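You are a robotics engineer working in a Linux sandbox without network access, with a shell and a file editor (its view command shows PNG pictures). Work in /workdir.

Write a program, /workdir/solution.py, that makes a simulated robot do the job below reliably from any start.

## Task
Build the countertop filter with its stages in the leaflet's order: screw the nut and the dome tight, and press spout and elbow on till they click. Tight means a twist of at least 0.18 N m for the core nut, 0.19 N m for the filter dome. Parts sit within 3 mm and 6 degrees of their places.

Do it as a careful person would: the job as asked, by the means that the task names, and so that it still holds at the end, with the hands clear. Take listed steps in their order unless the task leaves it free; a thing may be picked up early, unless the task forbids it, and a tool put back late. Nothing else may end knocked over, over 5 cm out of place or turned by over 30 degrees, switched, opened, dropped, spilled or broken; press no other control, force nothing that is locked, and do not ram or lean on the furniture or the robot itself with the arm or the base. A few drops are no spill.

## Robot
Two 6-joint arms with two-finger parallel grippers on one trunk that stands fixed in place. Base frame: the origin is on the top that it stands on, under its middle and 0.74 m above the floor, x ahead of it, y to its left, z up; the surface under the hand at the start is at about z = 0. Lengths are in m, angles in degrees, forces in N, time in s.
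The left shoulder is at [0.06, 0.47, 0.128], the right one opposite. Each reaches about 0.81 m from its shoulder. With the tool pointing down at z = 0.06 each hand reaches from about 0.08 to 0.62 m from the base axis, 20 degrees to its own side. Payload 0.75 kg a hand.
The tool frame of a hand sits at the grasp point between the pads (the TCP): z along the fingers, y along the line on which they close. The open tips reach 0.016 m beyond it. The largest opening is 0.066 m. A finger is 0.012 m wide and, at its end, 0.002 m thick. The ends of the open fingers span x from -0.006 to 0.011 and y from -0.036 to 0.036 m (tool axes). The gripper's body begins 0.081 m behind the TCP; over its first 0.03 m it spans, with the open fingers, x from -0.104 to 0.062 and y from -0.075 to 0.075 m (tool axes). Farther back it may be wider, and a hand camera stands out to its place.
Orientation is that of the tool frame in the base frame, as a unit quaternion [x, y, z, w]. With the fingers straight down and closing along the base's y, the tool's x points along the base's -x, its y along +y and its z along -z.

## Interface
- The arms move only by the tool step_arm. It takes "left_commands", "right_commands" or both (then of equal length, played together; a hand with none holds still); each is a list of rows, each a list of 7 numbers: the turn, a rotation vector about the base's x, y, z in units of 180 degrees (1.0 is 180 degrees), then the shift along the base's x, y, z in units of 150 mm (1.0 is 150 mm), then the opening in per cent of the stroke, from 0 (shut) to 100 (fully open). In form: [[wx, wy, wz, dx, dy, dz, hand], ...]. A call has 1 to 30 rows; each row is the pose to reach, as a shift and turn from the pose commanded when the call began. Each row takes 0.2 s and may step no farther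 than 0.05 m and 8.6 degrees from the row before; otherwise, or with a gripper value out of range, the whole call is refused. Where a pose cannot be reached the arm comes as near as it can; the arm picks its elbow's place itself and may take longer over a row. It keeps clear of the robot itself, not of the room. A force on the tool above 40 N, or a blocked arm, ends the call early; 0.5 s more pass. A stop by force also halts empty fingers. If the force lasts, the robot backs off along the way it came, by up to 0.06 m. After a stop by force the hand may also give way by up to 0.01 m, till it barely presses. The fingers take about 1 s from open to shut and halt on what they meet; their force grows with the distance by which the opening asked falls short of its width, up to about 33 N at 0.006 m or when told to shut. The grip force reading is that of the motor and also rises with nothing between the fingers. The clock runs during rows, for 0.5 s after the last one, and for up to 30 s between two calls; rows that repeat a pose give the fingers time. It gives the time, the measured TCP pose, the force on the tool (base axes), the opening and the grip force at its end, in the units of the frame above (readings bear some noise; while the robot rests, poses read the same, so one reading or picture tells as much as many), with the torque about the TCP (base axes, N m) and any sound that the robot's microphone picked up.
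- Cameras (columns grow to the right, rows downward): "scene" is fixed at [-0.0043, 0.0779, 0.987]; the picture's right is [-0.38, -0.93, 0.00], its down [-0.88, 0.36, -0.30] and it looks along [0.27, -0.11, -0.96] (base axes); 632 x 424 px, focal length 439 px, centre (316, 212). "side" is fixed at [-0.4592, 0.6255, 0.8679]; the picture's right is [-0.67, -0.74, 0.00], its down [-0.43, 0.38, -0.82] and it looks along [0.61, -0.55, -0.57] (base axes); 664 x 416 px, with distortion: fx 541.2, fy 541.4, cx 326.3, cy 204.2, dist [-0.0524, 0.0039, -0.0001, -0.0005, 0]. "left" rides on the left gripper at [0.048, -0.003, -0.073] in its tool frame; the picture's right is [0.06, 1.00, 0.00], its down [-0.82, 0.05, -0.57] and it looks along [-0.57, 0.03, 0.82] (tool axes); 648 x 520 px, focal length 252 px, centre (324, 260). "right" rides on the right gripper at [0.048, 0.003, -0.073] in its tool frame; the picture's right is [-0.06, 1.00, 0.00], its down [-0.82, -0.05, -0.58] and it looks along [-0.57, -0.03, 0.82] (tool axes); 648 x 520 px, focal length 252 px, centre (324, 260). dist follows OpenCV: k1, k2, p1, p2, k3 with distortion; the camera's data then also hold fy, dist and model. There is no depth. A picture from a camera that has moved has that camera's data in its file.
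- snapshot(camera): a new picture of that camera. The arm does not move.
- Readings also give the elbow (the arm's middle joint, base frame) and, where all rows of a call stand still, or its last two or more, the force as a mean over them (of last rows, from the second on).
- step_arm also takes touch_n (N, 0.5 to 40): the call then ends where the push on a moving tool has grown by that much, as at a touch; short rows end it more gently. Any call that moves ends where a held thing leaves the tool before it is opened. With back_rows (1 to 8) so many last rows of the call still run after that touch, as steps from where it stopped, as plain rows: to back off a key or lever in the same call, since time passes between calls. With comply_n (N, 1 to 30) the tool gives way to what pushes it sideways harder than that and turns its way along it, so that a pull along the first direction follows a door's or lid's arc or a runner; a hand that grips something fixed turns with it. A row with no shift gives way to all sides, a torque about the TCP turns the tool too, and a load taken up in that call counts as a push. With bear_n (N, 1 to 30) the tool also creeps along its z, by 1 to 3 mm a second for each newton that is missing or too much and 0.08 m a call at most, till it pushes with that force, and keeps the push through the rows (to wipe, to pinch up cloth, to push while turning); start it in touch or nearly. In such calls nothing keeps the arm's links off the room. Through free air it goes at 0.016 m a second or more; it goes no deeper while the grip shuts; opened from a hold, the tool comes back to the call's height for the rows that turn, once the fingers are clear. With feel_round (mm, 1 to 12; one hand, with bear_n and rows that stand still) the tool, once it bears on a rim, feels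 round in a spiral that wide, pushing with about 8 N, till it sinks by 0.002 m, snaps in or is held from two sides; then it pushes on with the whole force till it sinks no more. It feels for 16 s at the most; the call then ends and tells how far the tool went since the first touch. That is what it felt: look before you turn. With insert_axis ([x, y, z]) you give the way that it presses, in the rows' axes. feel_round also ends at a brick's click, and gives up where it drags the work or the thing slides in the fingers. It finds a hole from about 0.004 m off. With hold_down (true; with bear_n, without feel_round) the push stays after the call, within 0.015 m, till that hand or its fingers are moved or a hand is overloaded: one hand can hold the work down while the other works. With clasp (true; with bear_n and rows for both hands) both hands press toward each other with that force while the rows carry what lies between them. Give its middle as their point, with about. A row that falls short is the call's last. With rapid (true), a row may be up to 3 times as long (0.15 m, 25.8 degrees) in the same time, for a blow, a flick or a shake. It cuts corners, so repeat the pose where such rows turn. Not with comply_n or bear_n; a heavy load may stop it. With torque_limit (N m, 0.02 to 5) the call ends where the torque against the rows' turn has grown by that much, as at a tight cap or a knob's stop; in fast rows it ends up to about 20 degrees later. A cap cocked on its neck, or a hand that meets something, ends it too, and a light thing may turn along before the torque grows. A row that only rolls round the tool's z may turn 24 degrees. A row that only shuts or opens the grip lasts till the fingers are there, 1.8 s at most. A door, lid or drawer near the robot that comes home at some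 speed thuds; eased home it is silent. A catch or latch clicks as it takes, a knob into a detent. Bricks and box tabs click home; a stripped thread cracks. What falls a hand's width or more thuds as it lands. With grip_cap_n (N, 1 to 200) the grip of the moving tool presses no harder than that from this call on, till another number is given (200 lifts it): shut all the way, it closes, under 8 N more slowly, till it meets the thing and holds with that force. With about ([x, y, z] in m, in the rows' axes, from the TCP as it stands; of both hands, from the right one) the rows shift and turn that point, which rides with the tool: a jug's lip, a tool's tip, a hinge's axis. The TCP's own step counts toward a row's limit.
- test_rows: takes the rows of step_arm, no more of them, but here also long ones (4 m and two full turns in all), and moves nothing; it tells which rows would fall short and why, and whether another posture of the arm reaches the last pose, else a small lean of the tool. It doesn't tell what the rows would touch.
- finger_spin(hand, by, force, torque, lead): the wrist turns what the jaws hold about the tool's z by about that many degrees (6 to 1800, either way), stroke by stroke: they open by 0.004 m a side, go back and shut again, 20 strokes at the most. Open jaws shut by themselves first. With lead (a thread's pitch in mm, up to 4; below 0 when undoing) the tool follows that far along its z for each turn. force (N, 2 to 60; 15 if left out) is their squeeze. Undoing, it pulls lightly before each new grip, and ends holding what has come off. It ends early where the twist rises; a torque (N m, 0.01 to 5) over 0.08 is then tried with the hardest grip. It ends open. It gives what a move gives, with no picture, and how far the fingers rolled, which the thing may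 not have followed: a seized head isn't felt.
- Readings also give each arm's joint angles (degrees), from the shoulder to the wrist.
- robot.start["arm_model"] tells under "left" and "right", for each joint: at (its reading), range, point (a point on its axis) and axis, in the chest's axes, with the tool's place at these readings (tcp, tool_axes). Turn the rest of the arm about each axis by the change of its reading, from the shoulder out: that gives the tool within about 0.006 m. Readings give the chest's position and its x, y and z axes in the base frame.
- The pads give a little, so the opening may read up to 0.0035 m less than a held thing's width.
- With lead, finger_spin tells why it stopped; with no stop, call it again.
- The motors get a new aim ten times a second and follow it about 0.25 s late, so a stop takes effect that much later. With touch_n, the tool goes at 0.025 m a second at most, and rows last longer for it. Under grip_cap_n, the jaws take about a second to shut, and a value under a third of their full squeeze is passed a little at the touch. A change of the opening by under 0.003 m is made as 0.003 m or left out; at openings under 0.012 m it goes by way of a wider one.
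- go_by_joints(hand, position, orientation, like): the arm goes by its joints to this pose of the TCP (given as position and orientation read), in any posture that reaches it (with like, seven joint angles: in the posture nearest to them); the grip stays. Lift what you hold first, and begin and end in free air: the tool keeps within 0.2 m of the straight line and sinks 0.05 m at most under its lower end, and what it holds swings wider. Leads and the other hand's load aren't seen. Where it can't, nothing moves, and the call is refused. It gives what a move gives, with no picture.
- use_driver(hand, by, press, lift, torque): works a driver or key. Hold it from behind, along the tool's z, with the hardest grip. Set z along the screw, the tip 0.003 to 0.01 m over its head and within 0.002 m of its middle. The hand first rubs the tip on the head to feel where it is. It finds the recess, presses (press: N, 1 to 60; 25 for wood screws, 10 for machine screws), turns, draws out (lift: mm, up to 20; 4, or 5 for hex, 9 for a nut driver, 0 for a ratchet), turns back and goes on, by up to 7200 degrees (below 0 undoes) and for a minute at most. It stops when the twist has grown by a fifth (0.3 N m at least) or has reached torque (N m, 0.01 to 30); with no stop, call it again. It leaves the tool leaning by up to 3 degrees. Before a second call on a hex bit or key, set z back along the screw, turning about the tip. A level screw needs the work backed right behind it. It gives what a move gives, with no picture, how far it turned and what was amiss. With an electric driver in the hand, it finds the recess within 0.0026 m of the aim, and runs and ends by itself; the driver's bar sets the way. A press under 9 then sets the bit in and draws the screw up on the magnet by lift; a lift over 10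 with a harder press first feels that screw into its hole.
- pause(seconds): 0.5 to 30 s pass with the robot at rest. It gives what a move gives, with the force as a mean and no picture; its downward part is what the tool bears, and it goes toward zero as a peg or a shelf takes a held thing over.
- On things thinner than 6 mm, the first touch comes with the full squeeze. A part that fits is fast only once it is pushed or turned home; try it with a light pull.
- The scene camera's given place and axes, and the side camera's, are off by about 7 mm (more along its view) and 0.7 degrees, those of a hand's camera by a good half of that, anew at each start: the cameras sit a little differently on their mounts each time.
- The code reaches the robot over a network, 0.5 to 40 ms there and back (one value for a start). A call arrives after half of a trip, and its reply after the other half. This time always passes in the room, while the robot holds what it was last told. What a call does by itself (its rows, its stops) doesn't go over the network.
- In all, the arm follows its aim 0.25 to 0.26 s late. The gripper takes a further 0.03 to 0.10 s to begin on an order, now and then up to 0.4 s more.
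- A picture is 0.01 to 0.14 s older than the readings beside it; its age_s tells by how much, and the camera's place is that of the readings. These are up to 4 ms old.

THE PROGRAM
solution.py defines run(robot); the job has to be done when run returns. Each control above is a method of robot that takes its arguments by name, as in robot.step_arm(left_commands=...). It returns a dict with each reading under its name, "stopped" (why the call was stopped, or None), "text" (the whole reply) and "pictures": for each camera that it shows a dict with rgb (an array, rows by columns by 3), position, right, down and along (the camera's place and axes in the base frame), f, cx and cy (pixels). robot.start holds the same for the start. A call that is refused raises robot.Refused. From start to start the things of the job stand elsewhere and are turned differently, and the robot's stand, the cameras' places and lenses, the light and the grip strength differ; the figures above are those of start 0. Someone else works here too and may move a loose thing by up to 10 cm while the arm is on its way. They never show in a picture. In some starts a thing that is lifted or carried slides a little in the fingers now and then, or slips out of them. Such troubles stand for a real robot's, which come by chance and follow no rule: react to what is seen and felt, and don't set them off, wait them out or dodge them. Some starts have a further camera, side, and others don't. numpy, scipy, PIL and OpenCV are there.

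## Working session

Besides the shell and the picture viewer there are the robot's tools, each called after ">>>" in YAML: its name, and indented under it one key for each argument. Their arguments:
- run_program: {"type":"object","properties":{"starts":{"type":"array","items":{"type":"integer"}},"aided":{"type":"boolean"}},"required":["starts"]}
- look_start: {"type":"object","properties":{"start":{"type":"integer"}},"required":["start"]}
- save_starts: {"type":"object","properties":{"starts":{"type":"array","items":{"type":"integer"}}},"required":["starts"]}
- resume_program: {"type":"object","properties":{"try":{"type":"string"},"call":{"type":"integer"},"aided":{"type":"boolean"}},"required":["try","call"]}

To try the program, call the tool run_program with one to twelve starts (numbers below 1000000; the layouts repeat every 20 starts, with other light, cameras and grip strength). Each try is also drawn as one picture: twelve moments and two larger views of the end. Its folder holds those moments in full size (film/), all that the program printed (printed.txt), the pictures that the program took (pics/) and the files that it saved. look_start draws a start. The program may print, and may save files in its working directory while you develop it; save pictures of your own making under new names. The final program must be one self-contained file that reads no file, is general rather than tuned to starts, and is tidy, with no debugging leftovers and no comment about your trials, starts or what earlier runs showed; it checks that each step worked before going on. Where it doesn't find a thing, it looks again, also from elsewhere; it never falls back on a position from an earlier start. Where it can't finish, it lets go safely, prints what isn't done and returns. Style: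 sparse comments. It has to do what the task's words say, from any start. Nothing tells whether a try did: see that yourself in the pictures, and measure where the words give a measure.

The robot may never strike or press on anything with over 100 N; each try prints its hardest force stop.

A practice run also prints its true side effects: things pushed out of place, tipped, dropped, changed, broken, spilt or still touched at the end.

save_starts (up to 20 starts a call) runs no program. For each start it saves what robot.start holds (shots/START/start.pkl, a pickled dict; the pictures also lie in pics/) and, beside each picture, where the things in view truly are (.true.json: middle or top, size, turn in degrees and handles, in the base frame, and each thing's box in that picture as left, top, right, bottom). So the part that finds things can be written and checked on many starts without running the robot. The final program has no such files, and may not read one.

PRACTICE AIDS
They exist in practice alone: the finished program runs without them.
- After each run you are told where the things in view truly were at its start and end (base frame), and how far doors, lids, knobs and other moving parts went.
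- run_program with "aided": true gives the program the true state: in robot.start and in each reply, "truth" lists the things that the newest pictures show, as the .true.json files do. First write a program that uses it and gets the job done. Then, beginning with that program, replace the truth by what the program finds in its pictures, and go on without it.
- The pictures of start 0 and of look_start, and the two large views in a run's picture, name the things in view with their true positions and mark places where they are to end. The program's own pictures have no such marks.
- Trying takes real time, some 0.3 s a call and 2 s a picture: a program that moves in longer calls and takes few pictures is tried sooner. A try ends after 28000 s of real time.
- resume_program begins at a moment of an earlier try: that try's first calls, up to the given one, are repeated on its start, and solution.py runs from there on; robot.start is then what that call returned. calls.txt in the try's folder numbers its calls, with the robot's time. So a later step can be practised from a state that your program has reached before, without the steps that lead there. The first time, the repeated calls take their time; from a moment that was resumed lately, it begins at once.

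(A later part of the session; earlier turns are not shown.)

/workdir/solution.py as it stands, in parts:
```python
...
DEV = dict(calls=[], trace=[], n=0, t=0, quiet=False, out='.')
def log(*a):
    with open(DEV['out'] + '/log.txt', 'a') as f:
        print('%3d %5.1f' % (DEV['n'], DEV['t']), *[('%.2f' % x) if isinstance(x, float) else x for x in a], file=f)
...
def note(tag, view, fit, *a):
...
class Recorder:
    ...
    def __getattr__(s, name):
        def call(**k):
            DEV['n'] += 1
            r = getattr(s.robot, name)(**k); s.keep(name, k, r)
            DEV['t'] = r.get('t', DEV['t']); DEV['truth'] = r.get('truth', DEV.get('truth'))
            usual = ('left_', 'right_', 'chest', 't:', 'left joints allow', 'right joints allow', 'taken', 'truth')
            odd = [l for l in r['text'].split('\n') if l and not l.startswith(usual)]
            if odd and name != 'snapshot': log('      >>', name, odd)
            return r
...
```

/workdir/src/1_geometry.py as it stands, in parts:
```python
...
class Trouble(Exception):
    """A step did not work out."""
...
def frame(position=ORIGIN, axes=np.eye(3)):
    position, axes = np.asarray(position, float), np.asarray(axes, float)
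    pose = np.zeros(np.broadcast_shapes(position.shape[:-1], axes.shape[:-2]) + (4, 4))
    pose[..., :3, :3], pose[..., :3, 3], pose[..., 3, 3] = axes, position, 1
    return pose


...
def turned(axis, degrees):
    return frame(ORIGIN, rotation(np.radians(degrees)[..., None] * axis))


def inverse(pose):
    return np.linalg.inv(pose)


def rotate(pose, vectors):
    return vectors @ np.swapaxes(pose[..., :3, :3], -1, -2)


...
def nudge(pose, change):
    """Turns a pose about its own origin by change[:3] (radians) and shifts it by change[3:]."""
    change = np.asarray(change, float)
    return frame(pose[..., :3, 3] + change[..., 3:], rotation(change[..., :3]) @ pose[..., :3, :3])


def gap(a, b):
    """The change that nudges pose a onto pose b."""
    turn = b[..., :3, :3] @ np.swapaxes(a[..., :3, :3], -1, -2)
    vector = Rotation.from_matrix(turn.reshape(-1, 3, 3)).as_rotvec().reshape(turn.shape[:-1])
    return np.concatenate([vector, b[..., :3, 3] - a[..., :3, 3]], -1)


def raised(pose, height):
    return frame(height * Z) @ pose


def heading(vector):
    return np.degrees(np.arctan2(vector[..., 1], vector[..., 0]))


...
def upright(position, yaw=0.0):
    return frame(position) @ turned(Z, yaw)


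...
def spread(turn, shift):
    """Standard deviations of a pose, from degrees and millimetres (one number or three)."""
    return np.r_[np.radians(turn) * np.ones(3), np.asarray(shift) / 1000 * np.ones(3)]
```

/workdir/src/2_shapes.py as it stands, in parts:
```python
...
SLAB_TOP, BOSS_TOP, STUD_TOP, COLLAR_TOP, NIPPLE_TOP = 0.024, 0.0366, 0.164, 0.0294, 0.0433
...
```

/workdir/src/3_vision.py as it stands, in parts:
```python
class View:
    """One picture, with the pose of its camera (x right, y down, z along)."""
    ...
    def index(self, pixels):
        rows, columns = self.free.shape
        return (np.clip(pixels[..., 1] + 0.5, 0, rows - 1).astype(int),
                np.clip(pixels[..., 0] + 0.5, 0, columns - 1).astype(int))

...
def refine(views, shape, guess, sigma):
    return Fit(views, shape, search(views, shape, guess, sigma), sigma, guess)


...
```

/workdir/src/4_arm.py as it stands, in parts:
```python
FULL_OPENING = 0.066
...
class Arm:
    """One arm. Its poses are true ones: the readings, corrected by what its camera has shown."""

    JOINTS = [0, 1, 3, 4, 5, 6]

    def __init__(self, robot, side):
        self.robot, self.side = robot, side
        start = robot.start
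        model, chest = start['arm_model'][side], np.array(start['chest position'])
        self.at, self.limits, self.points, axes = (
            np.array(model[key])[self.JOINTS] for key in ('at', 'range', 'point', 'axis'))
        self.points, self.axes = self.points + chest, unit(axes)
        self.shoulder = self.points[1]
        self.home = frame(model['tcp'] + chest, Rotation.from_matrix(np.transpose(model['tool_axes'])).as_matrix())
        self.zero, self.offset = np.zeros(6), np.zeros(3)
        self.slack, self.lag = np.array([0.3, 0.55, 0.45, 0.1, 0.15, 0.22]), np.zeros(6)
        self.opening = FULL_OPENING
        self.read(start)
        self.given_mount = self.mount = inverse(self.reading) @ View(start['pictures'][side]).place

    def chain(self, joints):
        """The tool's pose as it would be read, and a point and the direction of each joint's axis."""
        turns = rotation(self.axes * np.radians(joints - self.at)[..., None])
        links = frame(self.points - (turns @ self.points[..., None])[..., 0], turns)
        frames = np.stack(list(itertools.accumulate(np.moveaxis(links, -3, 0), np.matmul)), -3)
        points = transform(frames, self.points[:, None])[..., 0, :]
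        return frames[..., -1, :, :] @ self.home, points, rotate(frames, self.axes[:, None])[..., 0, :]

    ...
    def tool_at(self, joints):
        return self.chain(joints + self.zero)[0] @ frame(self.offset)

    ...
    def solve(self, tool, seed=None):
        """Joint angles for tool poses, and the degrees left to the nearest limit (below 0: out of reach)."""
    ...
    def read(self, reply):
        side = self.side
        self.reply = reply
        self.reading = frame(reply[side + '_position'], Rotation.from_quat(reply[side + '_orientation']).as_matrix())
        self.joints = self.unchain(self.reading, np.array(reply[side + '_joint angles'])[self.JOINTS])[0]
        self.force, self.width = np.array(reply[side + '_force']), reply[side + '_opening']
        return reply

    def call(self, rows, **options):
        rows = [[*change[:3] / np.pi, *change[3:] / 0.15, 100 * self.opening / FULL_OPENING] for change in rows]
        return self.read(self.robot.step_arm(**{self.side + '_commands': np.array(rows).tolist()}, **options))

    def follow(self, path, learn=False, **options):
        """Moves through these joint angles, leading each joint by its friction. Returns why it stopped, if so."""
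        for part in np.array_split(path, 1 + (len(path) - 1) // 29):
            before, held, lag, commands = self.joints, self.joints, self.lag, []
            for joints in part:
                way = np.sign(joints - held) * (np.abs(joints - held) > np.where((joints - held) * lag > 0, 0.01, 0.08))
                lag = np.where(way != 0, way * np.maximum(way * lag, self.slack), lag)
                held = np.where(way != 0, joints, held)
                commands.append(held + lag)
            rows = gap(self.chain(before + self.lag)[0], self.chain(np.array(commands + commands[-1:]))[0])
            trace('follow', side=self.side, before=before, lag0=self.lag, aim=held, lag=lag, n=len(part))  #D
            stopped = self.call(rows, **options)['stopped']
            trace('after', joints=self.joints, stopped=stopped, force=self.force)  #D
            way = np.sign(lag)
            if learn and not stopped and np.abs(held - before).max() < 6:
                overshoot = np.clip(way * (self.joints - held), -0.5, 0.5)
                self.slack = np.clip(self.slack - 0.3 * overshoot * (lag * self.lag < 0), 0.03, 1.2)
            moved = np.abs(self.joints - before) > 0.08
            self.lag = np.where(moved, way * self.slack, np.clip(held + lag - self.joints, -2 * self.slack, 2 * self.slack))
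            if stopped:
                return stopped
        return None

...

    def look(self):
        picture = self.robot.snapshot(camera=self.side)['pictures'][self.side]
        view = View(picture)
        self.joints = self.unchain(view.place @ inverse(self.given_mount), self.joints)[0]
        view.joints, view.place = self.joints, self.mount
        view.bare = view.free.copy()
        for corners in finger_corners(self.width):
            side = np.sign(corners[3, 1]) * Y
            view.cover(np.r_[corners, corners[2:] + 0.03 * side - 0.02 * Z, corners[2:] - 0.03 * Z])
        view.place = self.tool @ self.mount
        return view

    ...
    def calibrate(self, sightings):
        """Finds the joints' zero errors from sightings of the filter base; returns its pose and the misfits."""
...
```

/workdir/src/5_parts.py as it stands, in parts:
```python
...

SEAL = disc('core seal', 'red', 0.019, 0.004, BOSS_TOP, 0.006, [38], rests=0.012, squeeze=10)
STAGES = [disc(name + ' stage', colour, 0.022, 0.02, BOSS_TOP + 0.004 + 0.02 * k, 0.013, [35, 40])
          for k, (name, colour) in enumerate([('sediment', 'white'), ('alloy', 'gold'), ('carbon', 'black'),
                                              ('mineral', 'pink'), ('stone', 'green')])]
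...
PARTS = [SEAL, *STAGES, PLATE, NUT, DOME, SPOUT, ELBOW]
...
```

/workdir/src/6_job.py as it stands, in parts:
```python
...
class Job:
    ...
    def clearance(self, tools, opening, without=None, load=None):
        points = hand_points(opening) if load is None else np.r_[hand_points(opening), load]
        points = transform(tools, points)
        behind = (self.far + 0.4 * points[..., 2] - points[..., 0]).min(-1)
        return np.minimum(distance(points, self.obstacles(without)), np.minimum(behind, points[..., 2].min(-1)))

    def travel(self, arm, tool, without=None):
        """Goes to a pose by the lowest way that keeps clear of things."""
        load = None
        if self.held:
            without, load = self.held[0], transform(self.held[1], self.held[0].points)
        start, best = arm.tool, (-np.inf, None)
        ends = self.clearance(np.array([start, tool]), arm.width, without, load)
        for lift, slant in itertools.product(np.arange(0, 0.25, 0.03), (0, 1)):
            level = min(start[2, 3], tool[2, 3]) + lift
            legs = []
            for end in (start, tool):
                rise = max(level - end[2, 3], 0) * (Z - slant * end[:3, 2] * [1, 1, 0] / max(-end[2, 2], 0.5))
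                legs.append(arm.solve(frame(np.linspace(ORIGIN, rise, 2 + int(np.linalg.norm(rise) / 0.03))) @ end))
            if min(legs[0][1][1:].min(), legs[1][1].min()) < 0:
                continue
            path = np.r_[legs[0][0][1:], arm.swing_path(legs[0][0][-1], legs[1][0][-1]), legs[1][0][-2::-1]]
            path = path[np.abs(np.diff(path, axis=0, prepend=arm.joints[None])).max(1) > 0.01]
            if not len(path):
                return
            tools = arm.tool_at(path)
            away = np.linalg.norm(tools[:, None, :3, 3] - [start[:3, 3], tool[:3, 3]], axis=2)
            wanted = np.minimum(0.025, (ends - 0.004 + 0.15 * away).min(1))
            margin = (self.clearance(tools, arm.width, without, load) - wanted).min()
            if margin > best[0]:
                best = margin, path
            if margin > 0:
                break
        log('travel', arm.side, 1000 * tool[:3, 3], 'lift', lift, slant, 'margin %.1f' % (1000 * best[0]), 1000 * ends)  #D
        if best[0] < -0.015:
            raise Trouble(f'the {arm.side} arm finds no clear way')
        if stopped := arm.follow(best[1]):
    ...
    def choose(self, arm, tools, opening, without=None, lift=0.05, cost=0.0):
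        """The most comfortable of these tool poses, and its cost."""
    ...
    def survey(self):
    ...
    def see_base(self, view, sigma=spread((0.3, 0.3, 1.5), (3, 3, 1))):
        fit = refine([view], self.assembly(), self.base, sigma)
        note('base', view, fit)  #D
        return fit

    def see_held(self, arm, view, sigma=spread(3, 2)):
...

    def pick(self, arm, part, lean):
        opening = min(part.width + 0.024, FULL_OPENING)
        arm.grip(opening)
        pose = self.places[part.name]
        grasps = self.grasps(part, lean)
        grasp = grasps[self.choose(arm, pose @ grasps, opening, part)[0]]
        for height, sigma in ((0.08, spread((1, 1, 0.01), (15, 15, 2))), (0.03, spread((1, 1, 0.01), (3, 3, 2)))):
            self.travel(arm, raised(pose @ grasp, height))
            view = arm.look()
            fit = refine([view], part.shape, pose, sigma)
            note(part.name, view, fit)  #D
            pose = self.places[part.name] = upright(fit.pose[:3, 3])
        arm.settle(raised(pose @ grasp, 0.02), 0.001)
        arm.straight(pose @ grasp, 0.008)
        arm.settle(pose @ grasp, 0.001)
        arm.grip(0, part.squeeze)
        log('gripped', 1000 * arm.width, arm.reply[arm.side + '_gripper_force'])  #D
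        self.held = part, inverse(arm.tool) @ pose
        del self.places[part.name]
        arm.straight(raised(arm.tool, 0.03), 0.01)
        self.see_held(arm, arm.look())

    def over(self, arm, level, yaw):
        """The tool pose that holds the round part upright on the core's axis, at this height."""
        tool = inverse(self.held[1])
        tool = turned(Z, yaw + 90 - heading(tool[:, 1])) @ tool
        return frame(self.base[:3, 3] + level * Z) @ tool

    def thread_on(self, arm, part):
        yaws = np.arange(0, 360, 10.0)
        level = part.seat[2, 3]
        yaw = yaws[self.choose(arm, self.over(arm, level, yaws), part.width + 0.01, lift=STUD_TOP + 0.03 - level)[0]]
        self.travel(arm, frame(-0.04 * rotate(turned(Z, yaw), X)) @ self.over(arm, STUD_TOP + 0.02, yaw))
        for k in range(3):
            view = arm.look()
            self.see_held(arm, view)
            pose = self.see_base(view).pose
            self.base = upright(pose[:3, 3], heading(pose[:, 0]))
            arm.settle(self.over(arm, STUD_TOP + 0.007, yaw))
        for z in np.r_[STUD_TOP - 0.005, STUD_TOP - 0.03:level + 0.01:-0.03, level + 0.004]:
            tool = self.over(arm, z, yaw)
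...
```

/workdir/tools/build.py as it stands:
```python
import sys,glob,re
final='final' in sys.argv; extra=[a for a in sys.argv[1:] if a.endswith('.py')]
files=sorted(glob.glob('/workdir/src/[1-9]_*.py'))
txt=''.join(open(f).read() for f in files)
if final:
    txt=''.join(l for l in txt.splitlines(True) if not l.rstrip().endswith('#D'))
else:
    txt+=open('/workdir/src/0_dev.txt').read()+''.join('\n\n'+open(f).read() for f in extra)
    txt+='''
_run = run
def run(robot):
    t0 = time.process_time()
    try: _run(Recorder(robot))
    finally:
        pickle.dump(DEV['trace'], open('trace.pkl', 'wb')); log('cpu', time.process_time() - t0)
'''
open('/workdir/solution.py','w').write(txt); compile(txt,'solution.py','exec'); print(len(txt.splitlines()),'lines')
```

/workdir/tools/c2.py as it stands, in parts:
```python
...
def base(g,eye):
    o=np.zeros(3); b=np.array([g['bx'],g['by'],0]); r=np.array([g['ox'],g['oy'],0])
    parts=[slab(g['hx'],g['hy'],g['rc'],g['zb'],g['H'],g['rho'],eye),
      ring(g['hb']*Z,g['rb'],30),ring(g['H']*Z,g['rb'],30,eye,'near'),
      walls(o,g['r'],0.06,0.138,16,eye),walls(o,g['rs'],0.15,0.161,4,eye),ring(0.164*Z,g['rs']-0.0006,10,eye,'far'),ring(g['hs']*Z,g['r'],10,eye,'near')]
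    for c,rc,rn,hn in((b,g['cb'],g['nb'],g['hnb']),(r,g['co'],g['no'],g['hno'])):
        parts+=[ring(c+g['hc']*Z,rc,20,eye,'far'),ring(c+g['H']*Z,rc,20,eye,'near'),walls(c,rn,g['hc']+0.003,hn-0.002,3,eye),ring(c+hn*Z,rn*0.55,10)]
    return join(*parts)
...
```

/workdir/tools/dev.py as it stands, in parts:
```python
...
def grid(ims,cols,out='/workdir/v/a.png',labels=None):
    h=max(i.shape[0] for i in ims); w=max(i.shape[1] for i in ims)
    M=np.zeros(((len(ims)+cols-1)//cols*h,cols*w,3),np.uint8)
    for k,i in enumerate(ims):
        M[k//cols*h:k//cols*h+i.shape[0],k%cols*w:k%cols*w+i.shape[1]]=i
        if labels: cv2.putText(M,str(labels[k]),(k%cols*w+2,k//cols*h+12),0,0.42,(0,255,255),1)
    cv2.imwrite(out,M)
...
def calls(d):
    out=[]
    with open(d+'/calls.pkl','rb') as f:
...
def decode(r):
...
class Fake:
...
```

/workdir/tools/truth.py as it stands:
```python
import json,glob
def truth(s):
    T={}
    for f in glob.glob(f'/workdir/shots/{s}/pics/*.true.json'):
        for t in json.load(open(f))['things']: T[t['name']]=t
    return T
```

```bash
cd /workdir; cat > tools/t7.py <<'E'
exec(open('/workdir/tools/dev.py').read())
np.set_printoptions(floatmode='fixed',sign=' ')
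O=pickle.load(open('runs/008_start1/id.pkl','rb'))
L=calls('runs/008_start1'); st=decode(L[0][2])
for h in ('left','right'):
    rec=O[h]; a=Arm(Fake(st),h)
    reps=[rep for n,k,rep in L if n=='step_arm' and h+'_commands' in k and len(k[h+'_commands'])==1]; a.read(reps[0])
    p,pts,ax=a.chain(a.joints); J=np.c_[ax,np.cross(ax,p[:3,3]-pts)]*np.pi/180
    print(h,a.joints)
    for r in rec[:30]:
        e=r[1]-r[2]; c=e@J; print('%5.2f'%r[1][0],'q',r[2],'lag',e,'deg',np.degrees(c[:3]),'mm',1000*c[3:])
    break
E
python3 tools/t7.py
```

```text
left [65.75 12.93 82.37  1.11 50.89 -0.32]
 0.25 q [ 0.26  0.02  0.09  0.03 -0.16 -0.02] lag [-0.01  0.23 -0.34  0.22  0.41  0.27] deg [ 0.13  0.46  0.25] mm [-0.35 -0.49 -0.52]
 0.50 q [ 0.52 -0.01  0.11  0.28  0.19  0.11] lag [-0.02  0.51 -0.61  0.22  0.31  0.39] deg [ 0.01  0.49  0.36] mm [ 0.39 -1.96 -0.93]
 0.75 q [ 0.56  0.00  0.09  0.74  0.29  0.24] lag [ 0.19  0.75 -0.84  0.01  0.46  0.51] deg [ 0.22  0.42  0.23] mm [-0.58 -3.13 -1.84]
 1.00 q [ 1.00 -0.02  0.12  0.71  0.32  0.42] lag [-0.00  1.02 -1.12  0.29  0.68  0.58] deg [ 0.29  0.80  0.49] mm [ 0.66 -3.36 -2.86]
 1.25 q [ 1.11  0.13 -0.47  1.19  1.05  0.86] lag [ 0.14  1.12 -0.78  0.06  0.20  0.39] deg [ 0.38  0.48  0.18] mm [ 0.15 -4.01 -5.24]
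 1.50 q [ 1.56  0.21 -0.43  1.15  1.04  1.33] lag [-0.06  1.29 -1.07  0.35  0.46  0.17] deg [ 0.44  0.69  0.23] mm [ 1.36 -3.99 -5.26]
 1.25 q [ 1.58  0.24 -0.51  1.13  1.09  1.36] lag [-0.33  1.01 -0.74  0.12  0.16 -0.11] deg [ 0.37  0.23  0.25] mm [ 4.01 -2.10 -4.44]
 1.00 q [ 1.54  0.23 -0.52  1.03  1.07  1.19] lag [-0.54  0.77 -0.48 -0.03 -0.07 -0.19] deg [ 0.25 -0.03  0.38] mm [ 5.88 -0.64 -3.63]
 0.75 q [ 1.51  0.16 -0.44  0.66  0.65  0.97] lag [-0.76  0.59 -0.31  0.09  0.10 -0.22] deg [ 0.35  0.13  0.59] mm [ 6.96  1.31 -3.44]
 0.50 q [ 1.05  0.22 -0.53  0.58  0.53  0.37] lag [-0.55  0.28  0.03 -0.08 -0.03  0.13] deg [ 0.26  0.11  0.65] mm [ 5.04  1.80 -2.73]
 0.25 q [ 0.69  0.16 -0.43  0.70  0.46 -0.21] lag [-0.44  0.09  0.18 -0.45 -0.21  0.46] deg [ 0.14 -0.15  0.78] mm [ 4.92  2.04 -1.71]
 0.00 q [ 0.63  0.14 -0.11  0.22 -0.22 -0.33] lag [-0.63 -0.14  0.11 -0.22  0.22  0.33] deg [ 0.19  0.05  0.87] mm [ 5.39  3.71  0.10]
-0.25 q [ 0.40 -0.18  0.09  0.02 -0.41 -0.64] lag [-0.65 -0.07  0.16 -0.27  0.16  0.39] deg [ 0.25  0.06  0.95] mm [ 5.75  3.78 -0.78]
-0.50 q [ 0.16 -0.27  0.14 -0.25 -0.38 -0.94] lag [-0.66 -0.23  0.36 -0.25 -0.12  0.44] deg [ 0.02  0.01  1.00] mm [ 5.71  3.86 -0.26]
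-0.75 q [ 0.09 -0.57  0.18 -0.92 -0.43 -0.81] lag [-0.84 -0.18  0.57  0.17 -0.32  0.06] deg [-0.01  0.22  0.91] mm [ 6.25  4.16 -1.82]
-1.00 q [-0.18 -1.02  0.83 -1.25 -1.06 -0.85] lag [-0.82  0.02  0.17  0.25  0.06 -0.15] deg [ 0.16  0.26  0.71] mm [ 6.04  3.47 -1.50]
-1.25 q [-0.55 -1.04  0.80 -1.22 -1.07 -1.13] lag [-0.70 -0.21  0.45 -0.03 -0.18 -0.12] deg [ 0.09 -0.07  0.60] mm [ 5.56  3.91 -0.88]
-1.50 q [-0.77 -1.49  1.46 -1.26 -1.69 -1.57] lag [-0.73 -0.01  0.04 -0.24  0.19  0.07] deg [ 0.28 -0.09  0.76] mm [ 6.53  3.64 -0.58]
-1.25 q [-0.83 -1.55  1.55 -0.90 -1.74 -1.77] lag [-0.42  0.30 -0.30 -0.35  0.49  0.52] deg [ 0.48  0.15  0.81] mm [ 4.49  1.97 -1.62]
-1.00 q [-0.83 -1.49  1.43 -0.94 -1.53 -1.76] lag [-0.17  0.49 -0.43 -0.06  0.53  0.76] deg [ 0.40  0.58  0.78] mm [ 1.84  0.08 -2.54]
-0.75 q [-0.87 -1.53  1.47 -0.64 -0.86 -1.79] lag [ 0.12  0.78 -0.72 -0.11  0.11  1.04] deg [-0.03  0.50  0.73] mm [ 0.58 -3.33 -2.32]
-0.50 q [-0.62 -1.50  1.37 -0.44 -0.75 -1.28] lag [ 0.12  1.00 -0.87 -0.06  0.25  0.78] deg [ 0.21  0.50  0.52] mm [ 0.68 -3.75 -3.64]
-0.25 q [-0.07 -1.57  1.35 -0.70 -0.80 -0.36] lag [-0.18  1.32 -1.10  0.45  0.55  0.11] deg [ 0.49  0.78  0.30] mm [ 2.08 -3.57 -5.45]
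 0.00 q [ 0.21 -1.25  0.85 -0.56 -0.27  0.10] lag [-0.21  1.25 -0.85  0.56  0.27 -0.10] deg [ 0.40  0.74  0.17] mm [ 1.98 -3.46 -6.05]
 0.25 q [ 0.34 -1.00  0.55 -0.18  0.04  0.25] lag [-0.09  1.25 -0.80  0.43  0.21 -0.00] deg [ 0.42  0.66  0.13] mm [ 1.34 -3.75 -6.36]
 0.50 q [ 0.56 -0.51 -0.19  0.15  0.64  0.15] lag [-0.06  1.01 -0.31  0.35 -0.14  0.35] deg [ 0.30  0.73  0.39] mm [ 0.88 -2.82 -6.95]
 0.75 q [ 0.83 -0.36 -0.11  0.22  0.61  0.65] lag [-0.08  1.11 -0.64  0.53  0.14  0.10] deg [ 0.32  0.79  0.20] mm [ 0.73 -3.39 -6.06]
 1.00 q [ 0.87 -0.20 -0.24  1.04  0.75  0.71] lag [ 0.13  1.20 -0.76 -0.04  0.25  0.29] deg [ 0.58  0.40  0.10] mm [ 0.44 -3.76 -6.25]
 1.25 q [ 1.19 -0.00 -0.53  1.20  0.98  0.61] lag [ 0.06  1.25 -0.72  0.05  0.27  0.64] deg [ 0.57  0.70  0.47] mm [ 0.84 -3.49 -7.05]
 1.50 q [ 1.53  0.19 -0.73  1.20  1.20  1.29] lag [-0.03  1.31 -0.77  0.30  0.30  0.21] deg [ 0.59  0.73  0.23] mm [ 1.04 -3.59 -7.26]
```

```bash
cd /workdir; cat > tools/t6.py <<'E'
exec(open('/workdir/tools/dev.py').read())
np.set_printoptions(floatmode='fixed',sign=' ')
L=calls('runs/007_start0'); st=decode(L[0][2]); a=Arm(Fake(st),'left'); c=0
for i,(n,k,rep) in enumerate(L):
    if n=='step_arm': a.read(rep); nr=len(k['left_commands']) if 'left_commands' in k else 0
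    if n=='snapshot' and 'left' in rep['pictures']:
        T=View(decode(rep)['pictures']['left']).place@inverse(a.given_mount); g=gap(a.reading,T); c+=1
        if c<24: print(i,nr,np.degrees(g[:3]),1000*g[3:],rep['pictures']['left']['age_s'])
E
python3 tools/t6.py
```

```text
4 0 [ 0.01  0.16  0.00] [-1.10 -0.02 -0.19] 0.041
6 28 [-0.13 -0.06 -0.01] [ 0.55 -0.06  0.37] 0.041
8 11 [-0.16  0.13 -0.06] [ 0.48 -0.34  0.61] 0.042
10 20 [ 0.01  0.01 -0.05] [ 0.10 -0.31  0.18] 0.031
12 12 [-0.09 -0.06 -0.01] [ 0.35  0.21  0.17] 0.044
14 9 [-0.14  0.04 -0.01] [ 0.57 -0.29  0.20] 0.015
16 10 [-0.01 -0.05  0.08] [ 0.48  0.71 -0.14] 0.032
18 5 [-0.11 -0.01 -0.01] [ 0.24  0.01  0.29] 0.017
21 27 [ 0.14  0.16  0.03] [-0.19 -0.54  0.11] 0.017
23 3 [ 0.18  0.24  0.03] [ 0.07 -0.25  0.32] 0.023
31 5 [ 0.16  0.20 -0.04] [-0.39 -0.69  0.08] 0.019
33 28 [-0.06 -0.08  0.00] [ 0.38  0.26  0.12] 0.03
39 3 [-0.02 -0.03 -0.05] [ 0.14  0.12  0.06] 0.037
45 3 [ 0.03 -0.08  0.02] [ 0.11  0.18  0.20] 0.039
52 11 [-0.00 -0.04  0.03] [ 0.12  0.07  0.05] 0.024
55 9 [-0.04 -0.10  0.07] [ 0.01  0.33  0.02] 0.02
58 28 [ 0.08  0.12 -0.05] [-0.32 -0.57  0.09] 0.042
60 3 [ 0.22  0.16  0.05] [-0.35 -0.73 -0.20] 0.017
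66 6 [ 0.06  0.17 -0.01] [-0.56 -0.58 -0.31] 0.017
69 19 [-0.08  0.07 -0.01] [ 0.35  0.01  0.14] 0.042
75 3 [-0.05  0.04 -0.02] [ 0.80 -0.09  0.16] 0.026
76 3 [-0.04  0.04 -0.02] [ 0.80  0.01  0.15] 0.032
87 11 [-0.14 -0.01  0.07] [ 0.51  0.19  0.15] 0.023
```

```bash
cd /workdir; cat > tools/t6.py <<'E'
exec(open('/workdir/tools/dev.py').read())
np.set_printoptions(floatmode='fixed',sign=' ',precision=3)
for h in('left','right'):
    M=[Arm(Fake(pickle.load(open(f'shots/{s}/start.pkl','rb'))),h).given_mount for s in range(20)]
    G=np.array([gap(M[0],m) for m in M]); print(h,np.degrees(G[:,:3]).std(0),1000*G[:,3:].std(0)); m=nudge(M[0],G.mean(0)); print(m[:3,3]*1000,Rotation.from_matrix(m[:3,:3]).as_euler('ZYZ',degrees=True))
L=calls('runs/007_start0'); st=decode(L[0][2]); a=Arm(Fake(st),'left'); M=[]
for i,(n,k,rep) in enumerate(L):
    if n=='step_arm': a.read(rep)
    if n=='snapshot' and 'left' in rep['pictures']: M.append(inverse(a.reading)@View(decode(rep)['pictures']['left']).place)
G=np.array([gap(M[0],m) for m in M]); print(h,np.degrees(G[:,:3]).std(0),1000*G[:,3:].std(0)); m=nudge(M[0],G.mean(0)); print(m[:3,3]*1000,Rotation.from_matrix(m[:3,:3]).as_euler('ZYZ',degrees=True))
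E
python3 tools/t6.py
```

```text
left [ 0.066  0.066  0.059] [ 0.333  0.364  0.112]
[ 47.725  -2.881 -72.775] [176.538  35.103 -89.992]
right [ 0.084  0.075  0.057] [ 0.415  0.209  0.246]
[ 47.849   2.832 -72.450] [-176.634   35.099  -89.934]
right [ 0.086  0.059  0.059] [ 0.328  0.266  0.201]
[ 47.728  -2.887 -72.791] [176.604  35.065 -90.048]
```

```bash
cd /workdir; python3 - <<'E'
p='src/4_arm.py'; s=open(p).read()
a=s.index('    def follow(self'); b=s.index('    def look(self')
s=s[:a]+'''    def give(self, joints):
        """Degrees that the joints give for each newton with which the tool pushes down."""
        pose, points, axes = self.chain(joints)
        return -np.cross(axes, pose[..., None, :3, 3] - points)[..., 2] / self.STIFFNESS

    @property
    def push(self):
        """The force with which the tool pushes down, from how far it is held back."""
        give = self.give(self.joints)
        return (self.strain * self.STIFFNESS) @ give / ((give * self.STIFFNESS) @ give)

    def follow(self, path, push=None, rest=1, **options):
        """Moves through these joint angles, leading each joint by its friction. Returns why it stopped, if so.

        With push, the tool is in touch, and the joints are also led by what they give under that force.
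        """
        for part in np.array_split(path, 1 + (len(path) - 1) // 29):
            before, held, lead, commands = self.joints, self.joints, self.lead, []
            for joints, share in zip(part, np.linspace(0, 1, len(part) + 1)[1:]):
                way = np.sign(joints - held) * (np.abs(joints - held) > np.where((joints - held) * lead > 0, 0.02, 0.1))
                lead = np.where(way != 0, way * np.maximum(way * lead, self.SLACK), lead)
                held = np.where(way != 0, joints, held)
                commands.append(held + lead + (1 - share) * self.strain + share * (push or 0) * self.give(held))
            origin = self.chain(before + self.lead + self.strain)[0]
            rows = gap(origin, self.chain(np.array(commands + commands[-1:] * rest))[0])
            stopped = self.call(rows, **options)['stopped']
            if stopped:
                self.lead, self.strain = np.zeros(6), np.zeros(6)
                return stopped
            self.lead = np.clip(lead, -self.SLACK, self.SLACK)
            self.strain = commands[-1] - self.lead - self.joints
            if push is None:
                stuck = np.abs(self.joints - before) < 0.08
                self.lead, self.strain = self.lead + stuck * np.clip(self.strain, -self.SLACK, self.SLACK), np.zeros(6)
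        return None

    def straight(self, tool, step=0.02, **options):
        change = gap(self.tool, tool)
        count = 2 + int(max(np.linalg.norm(change[3:]) / step, np.linalg.norm(change[:3]) / 0.08,
                            abs(self.push - (options.get('push') or 0)) / 4))
        path, room = self.solve(nudge(self.tool, np.linspace(0, change, count + 1)[1:]), self.joints)
        if room.min() < 0:
            raise Trouble(f'the {self.side} arm cannot reach that far')
        return self.follow(path, **options)

    def swing_path(self, start, goal):
        probes = self.tool_at(np.linspace(start, goal, 9))
        change = np.linalg.norm(gap(probes[:-1], probes[1:]).reshape(-1, 2, 3), axis=2).max(0) * 8
        return np.linspace(start, goal, 2 + int(max(change[0] / 0.115, change[1] / 0.032)))[1:]

    def settle(self, tool, aside=0.0008, height=0.003, turn=0.6):
        """Corrects what is out of tolerance and leaves the rest, as each reversal of a joint stirs up new errors."""
        for tries in range(6):
            error = gap(self.tool, tool)
            wrong = [np.degrees(np.linalg.norm(error[:3])) > turn, np.linalg.norm(error[3:5]) > aside, abs(error[5]) > height]
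            if not any(wrong):
                break
            if stopped := self.straight(nudge(self.tool, error * np.repeat(wrong, (3, 2, 1))), 0.012, rest=0):
                raise Trouble(f'the {self.side} arm was stopped: {stopped}')
        log('   settle', tries, 1000 * gap(self.tool, tool)[3:], np.degrees(gap(self.tool, tool)[:3]))  #D

    def lower(self, tool, most, step=0.015):
        """Lowers the tool straight down to a pose, pushing with up to so many newtons. Returns the height left."""
        for _ in range(40):
            left, push = self.tool[2, 3] - tool[2, 3], max(self.push, 0)
            log('   lower', 1000 * left, 'push %.1f' % self.push, 1000 * gap(self.tool, tool)[3:5], np.degrees(gap(self.tool, tool)[:3]), self.force, 1000 * self.width)  #D
            if left < 0.001 or push > most - 1:
                break
            give = self.give(self.joints)
            softness = np.radians((give * self.STIFFNESS) @ give)
            stride = min(step, left, (most - push) * softness / 2 + 0.002)
            push = min(push + 2.5 * (push > 3), most - stride / softness) if push > 1.5 else 0
            if stopped := self.straight(raised(tool, left - stride), 0.006, push=max(push, 0), rest=0):
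                raise Trouble(f'the {self.side} arm was stopped: {stopped}')
        return left

    def grip(self, opening, force=200):
        self.opening = opening
        self.call(np.zeros((1, 6)), grip_cap_n=force)

'''+s[b:]
s=s.replace('''    JOINTS = [0, 1, 3, 4, 5, 6]
''','''    JOINTS = [0, 1, 3, 4, 5, 6]
    SLACK = np.array([0.3, 0.65, 0.3, 0.1, 0.05, 0.15])
    STIFFNESS = np.array([4, 4, 4.5, 1.7, 1.7, 1.0])
''')
s=s.replace("        self.slack, self.lag = np.array([0.3, 0.55, 0.45, 0.1, 0.15, 0.22]), np.zeros(6)\n","        self.lead, self.strain = np.zeros(6), np.zeros(6)\n")
s=s.replace("""        self.given_mount = self.mount = inverse(self.reading) @ View(start['pictures'][side]).place
""","""        hand = np.sign(self.shoulder[1])
        self.given_mount = self.mount = (upright([0.0478, -0.0029 * hand, -0.0727], 176.6 * hand)
                                         @ turned(Y, 35.1) @ turned(Z, -90))
""")
open(p,'w').write(s)

p='src/6_job.py'; s=open(p).read()
a=s.index('    def pick(self')
s=s[:a]+'''    def pick(self, arm, part, lean):
        arm.opening = min(part.width + 0.024, FULL_OPENING)
        pose = self.places[part.name]
        grasps = self.grasps(part, lean)
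        grasp = grasps[self.choose(arm, pose @ grasps, arm.opening, part)[0]]
        for back, height, shift in ((0.06, 0.02, 15), (0, 0.025, 3)):
            self.travel(arm, raised(pose @ grasp @ frame(-back * Z), height))
            view = arm.look()
            fit = refine([view], part.shape, pose, spread((1, 1, 0.01), (shift, shift, 2)))
            note(part.name, view, fit)  #D
            pose = self.places[part.name] = upright(fit.pose[:3, 3])
        arm.settle(raised(pose @ grasp, 0.015), 0.001, 0.004)
        arm.lower(pose @ grasp, 4)
        arm.grip(0, part.squeeze)
        log('gripped', 1000 * arm.width, arm.reply[arm.side + '_gripper_force'])  #D
        self.held = part, inverse(arm.tool) @ pose
        del self.places[part.name]
        arm.straight(raised(arm.tool, 0.025), 0.01, rest=0)

    def over(self, level, yaw):
        """The tool pose that holds the round part upright on the core's axis, at this height."""
        tool = inverse(self.held[1])
        tool = turned(Z, yaw + 90 - heading(tool[:, 1])) @ tool
        return frame(self.base[:3, 3] + level * Z) @ tool

    def align(self, arm, part):
        yaws = np.arange(0, 360, 10.0)
        level = part.seat[2, 3]
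        yaw = yaws[self.choose(arm, self.over(level, yaws), part.width + 0.01, lift=STUD_TOP + 0.02 - level)[0]]
        self.travel(arm, frame(-0.025 * rotate(turned(Z, yaw), X)) @ self.over(STUD_TOP + 0.015, yaw))
        for k in range(2):
            view = arm.look()
            self.see_held(arm, view)
            pose = self.see_base(view).pose
            self.base = upright(pose[:3, 3], heading(pose[:, 0]))
            arm.settle(self.over(STUD_TOP + 0.007, yaw))
        return yaw

    def thread_on(self, arm, part):
        yaw = self.align(arm, part)
        checkpoint(self, part.name + ' aligned', yaw=yaw)  #D
        arm.lower(self.over(part.seat[2, 3] + 0.002, yaw), 26 if part is SEAL else 10)
        view = arm.look()
        self.see_held(arm, view)
        self.see_base(view)
        arm.straight(arm.tool, push=0)
        arm.grip(part.width + 0.012)
        self.held = None
        self.built.append(part)
        arm.straight(frame(-0.06 * rotate(turned(Z, yaw), X) + 0.03 * Z) @ arm.tool, 0.015)
        view = arm.look()
        self.see_base(view)
        note('seated', view, refine([view], part.shape, self.base @ part.seat, spread(1, (1, 1, 3))))  #D


def run(robot):
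    job = Job(robot)
    job.survey()
    left, right = job.arms['left'], job.arms['right']
    job.calibrate(left)
    for part in [SEAL] + STAGES[:1]:
        checkpoint(job, part.name)
        job.pick(left, part, part.leans[0])
        job.thread_on(left, part)
    checkpoint(job, 'end')
'''
s=s.replace("self.clearance(np.array([start, tool]), arm.width, without, load)","self.clearance(np.array([start, tool]), width, without, load)").replace("self.clearance(tools, arm.width, without, load)","self.clearance(tools, width, without, load)")
s=s.replace("        load = None\n        if self.held:","        load, width = None, max(arm.width, arm.opening)\n        if self.held:")
open(p,'w').write(s)
p='src/5_parts.py'; s=open(p).read()
s=s.replace("rests=0.012, squeeze=10)","rests=0.012, squeeze=200)")
open(p,'w').write(s)
E
cat >> src/0_dev.txt <<'E'
class _Out(pickle.Pickler):
    def persistent_id(s, o): return o.name if isinstance(o, Part) else None
class _In(pickle.Unpickler):
    def persistent_load(s, n): return next(p for p in PARTS if p.name == n)
def checkpoint(job, tag, **extra):
    log('=====', tag)
    st = dict(job={k: v for k, v in job.__dict__.items() if k not in ('robot', 'arms')}, n=DEV['n'], extra=extra,
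              arms={h: {k: v for k, v in a.__dict__.items() if k != 'robot'} for h, a in job.arms.items()})
    with open(DEV['out'] + '/ck_%03d_%s.pkl' % (DEV['n'], tag.replace(' ', '_')), 'wb') as f: _Out(f).dump(st)
def restore(robot, path):
    st = _In(open(path, 'rb')).load(); job = Job.__new__(Job); job.__dict__.update(st['job']); job.robot = robot; job.arms = {}
    for h, d in st['arms'].items():
        a = job.arms[h] = Arm.__new__(Arm); a.__dict__.update(d); a.robot = robot
    DEV['n'] = st['n']
    return job, st['extra']
E
sed -i "s/usual = ('left_', 'right_'/usual = ('stops so far', 'left_', 'right_'/" src/0_dev.txt
python3 tools/build.py
```

```text
998 lines
```

>>> run_program:
  starts: [0]

```text
start 0: the program crashed; ended at 82 s after 47 calls; force stops 0; side effects: cf seal is still touched; picture: runs/009_start0/film.png
truly, at the start (base frame, m): filter base middle [0.24, -0.061, 0.082], turned 132.0 degrees; core seal middle [0.297, 0.189, 0.014], turned 87.0 degrees; sediment stage middle [0.344, 0.121, 0.014], turned 87.0 degrees; alloy stage middle [0.261, 0.256, 0.014], turned 87.0 degrees; carbon stage middle [0.417, 0.182, 0.014], turned 87.0 degrees; mineral stage middle [0.254, 0.126, 0.014], turned 87.0 degrees; stone stage middle [0.351, 0.251, 0.014], turned 87.0 degrees; pressure plate middle [0.216, -0.244, 0.016], turned 93.0 degrees; core nut middle [0.219, -0.309, 0.011], turned -87.0 degrees; filter dome middle [0.371, -0.251, 0.086], turned -87.0 degrees; spout middle [0.349, -0.362, 0.075], turned -87.0 degrees; inlet elbow middle [0.258, -0.373, 0.021], turned -87.0 degrees; stage tray middle [0.342, 0.186, 0.007], turned -93.0 degrees; countertop filter leaflet middle [0.595, -0.055, 0.133],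 turned -90.0 degrees; dome tray middle [0.304, -0.304, 0.016], turned -87.0 degrees; red tea towel middle [0.336, 0.425, 0.022], its own corners [[0.377, 0.407, 0.001], [0.431, 0.338, 0.044], [0.276, 0.401, 0.001], [0.337, 0.542, 0.001]], 21% lying open
truly, at the end (base frame, m): filter base middle [0.24, -0.061, 0.082], turned 132.0 degrees; core seal middle [0.239, -0.06, 0.146], turned -31.0 degrees; sediment stage middle [0.344, 0.121, 0.014], turned 87.0 degrees; alloy stage middle [0.261, 0.256, 0.014], turned 87.0 degrees; carbon stage middle [0.417, 0.182, 0.014], turned 87.0 degrees; mineral stage middle [0.254, 0.126, 0.014], turned 87.0 degrees; stone stage middle [0.351, 0.251, 0.014], turned 87.0 degrees; pressure plate middle [0.216, -0.244, 0.016], turned 93.0 degrees; core nut middle [0.219, -0.309, 0.011], turned -87.0 degrees; filter dome middle [0.371, -0.251, 0.086], turned -87.0 degrees; spout middle [0.349, -0.362, 0.075], turned -87.0 degrees; inlet elbow middle [0.258, -0.373, 0.021], turned -87.0 degrees; dome tray middle [0.304, -0.304, 0.016], turned -87.0 degrees; stage tray middle [0.342, 0.186, 0.007], turned -93.0 degrees; countertop filter leaflet middle [0.595, -0.055, 0.133], turned -90.0 degrees
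Traceback (most recent call last):
  File "solution.py", line 996, in run
    try: _run(Recorder(robot))
         ~~~~^^^^^^^^^^^^^^^^^
  File "solution.py", line 938, in run
    job.thread_on(left, part)
    ~~~~~~~~~~~~~^^^^^^^^^^^^
  File "solution.py", line 920, in thread_on
    arm.straight(arm.tool, push=0)
    ~~~~~~~~~~~~^^^^^^^^^^^^^^^^^^
  File "solution.py", line 592, in straight
    return self.follow(path, **options)
           ~~~~~~~~~~~^^^^^^^^^^^^^^^^^
  File "solution.py", line 574, in follow
    stopped = self.call(rows, **options)['stopped']
              ~~~~~~~~~^^^^^^^^^^^^^^^^^
  File "solution.py", line 547, in call
    return self.read(self.robot.step_arm(**{self.side + '_commands': np.array(rows).tolist()}, **options))
                     ~~~~~~~~~~~~~~~~~~~^^^^^^^^^^^^^^^^^^^^^^^^^^^^^^^^^^^^^^^^^^^^^^^^^^^^^^^^^^^^^^^^^
  File "solution.py", line 970, in call
    r = getattr(s.robot, name)(**k); s.keep(name, k, r)
Refused: row 1 steps farther than a row can; nothing moved
```

```bash
cd /workdir; d=$(ls -d runs/* | tail -1); sed -n '/=====/,$p' $d/log.txt | cut -c1-170 | sed 's/  */ /g'
```

```text
 18 44.0 ===== core seal
 18 44.0 travel left [300.97 157.1 93.91] lift 0.00 0 margin 21.6 [63.09 53.41]
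 20 50.5 core seal q 0.93 n 74 c 0.83 [301.07 191.61 9.81] tilt [0.64 0.81] yaw -0.0
 20 50.5 travel left [300.45 188.09 49.44] lift 0.00 0 margin 4.0 [56.66 21.74]
 22 52.0 core seal q 0.97 n 74 c 0.85 [301.38 191.18 9.85] tilt [0.75 0.6 ] yaw -0.0
 25 55.1 settle 3 [ 0.09 -0.05 0.71] [ 0.08 0.05 -0.35]
 25 55.1 lower 14.29 push 0.0 [ 0.09 -0.05] [ 0.08 0.05 -0.35] [-5.2 8.3 1.4] 62.10
 26 56.1 lower 11.08 push 1.4 [-0.49 0.13] [-0.03 -0.1 -0.14] [-0.8 0.4 2.7] 62.10
 27 57.0 lower 9.37 push 1.7 [-0.68 -0.08] [-0.27 -0.16 -0.17] [-0.5 1. 2.9] 62.10
 28 58.0 lower 7.30 push 1.5 [-0.75 1.03] [ 0.31 -0.02 0.01] [ 2.2 -1.9 2.6] 62.10
 29 58.9 lower 5.80 push 1.9 [-0.74 1.33] [ 0.34 -0.05 0.08] [0.7 0.4 2.3] 62.10
 30 59.9 lower 4.81 push 2.8 [-0.73 1.43] [0.51 0.08 0.14] [ 0.9 -1. 3.4] 62.10
 31 60.8 lower 3.90 push 3.0 [-0.52 1.13] [0.43 0.01 0.11] [ 0.8 -0.9 3.3] 62.10
 32 62.2 gripped 36.50 32.90
 33 63.5 travel left [222.48 -39.69 197.04] lift 0.15 0 margin 4.0 [28.46 15.04]
 35 69.7 held q 0.98 n 58 c 0.44 [227.57 -45.17 174.43] tilt [ 1.84 -2.25] yaw -119.9 moved [ 0.18 -1.37 0.18] [ 0.53 -0.03 -0.02]
 35 69.7 base q 0.85 n 150 c 0.43 [245.91 -57.18 0.11] tilt [-0.03 -0.12] yaw 132.0
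 37 72.3 settle 2 [-0.65 0.17 2.35] [-0.34 0.02 -0.04]
 38 72.3 held q 0.97 n 58 c 0.48 [246.88 -57.75 168.09] tilt [-0.05 -0.25] yaw -119.9 moved [ 0.37 -0.34 -0.23] [-0.14 -0.19 -0. ]
 38 72.3 base q 0.82 n 122 c 0.43 [245.69 -57.13 -0.2 ] tilt [-0.04 -0.18] yaw 132.0
 40 74.7 settle 2 [0.11 0.21 1.69] [-0.19 0.14 0.24]
 40 74.7 ===== core seal aligned
 40 74.7 lower 130.71 push 0.0 [0.11 0.21] [-0.19 0.14 0.24] [ 3.7 -13. 1.5] 36.50
 41 76.0 lower 120.58 push 2.4 [0.79 0.49] [0.56 0.54 0.13] [1. 3.4 3.6] 36.50
 42 77.3 lower 109.03 push 4.1 [-0.46 0.04] [ 0.35 0.27 -0.24] [-0.8 -2.9 9.6] 36.50
 43 78.7 lower 105.72 push 12.3 [-0.85 1.21] [1.3 0.85 0.32] [-0.7 -3.2 16.6] 36.50
 44 80.0 lower 104.51 push 21.5 [-0.78 1.7 ] [1.55 0.9 0.43] [-0.3 -3.3 23.4] 36.50
 45 81.2 lower 103.91 push 25.6 [-0.86 1.71] [1.02 0.83 0.37] [-0.7 3.9 18.9] 36.50
 46 81.2 held q 0.42 n 62 c 0.53 [245.13 -58.82 141.18] tilt [-6.55 5.54] yaw -120.3 moved [-1.83 0.48 -1.14] [-4.51 -5.85 0.01]
 46 81.2 base q 0.78 n 130 c 0.43 [245.92 -57.56 -0.31] tilt [-0.16 -0.24] yaw 131.9
 47 81.2 cpu 15.86
```

```bash
cd /workdir; python3 - <<'E'
exec(open('/workdir/tools/dev.py').read())
ims=[]
for f,c in [('009_start0/fits/038_held.jpg',(500,300,800,560)),('009_start0/fits/046_held.jpg',(500,300,800,560)),('007_start0/fits/055_seated.jpg',(500,640,760,860)),('007_start0/fits/076_held.jpg',(520,160,800,420))]:
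    im=cv2.imread('runs/'+f)[c[1]:c[3],c[0]:c[2]]; ims.append(cv2.resize(im,None,fx=1.6,fy=1.6,interpolation=cv2.INTER_CUBIC))
grid(ims,4)
E
```

```text
(no output)
```

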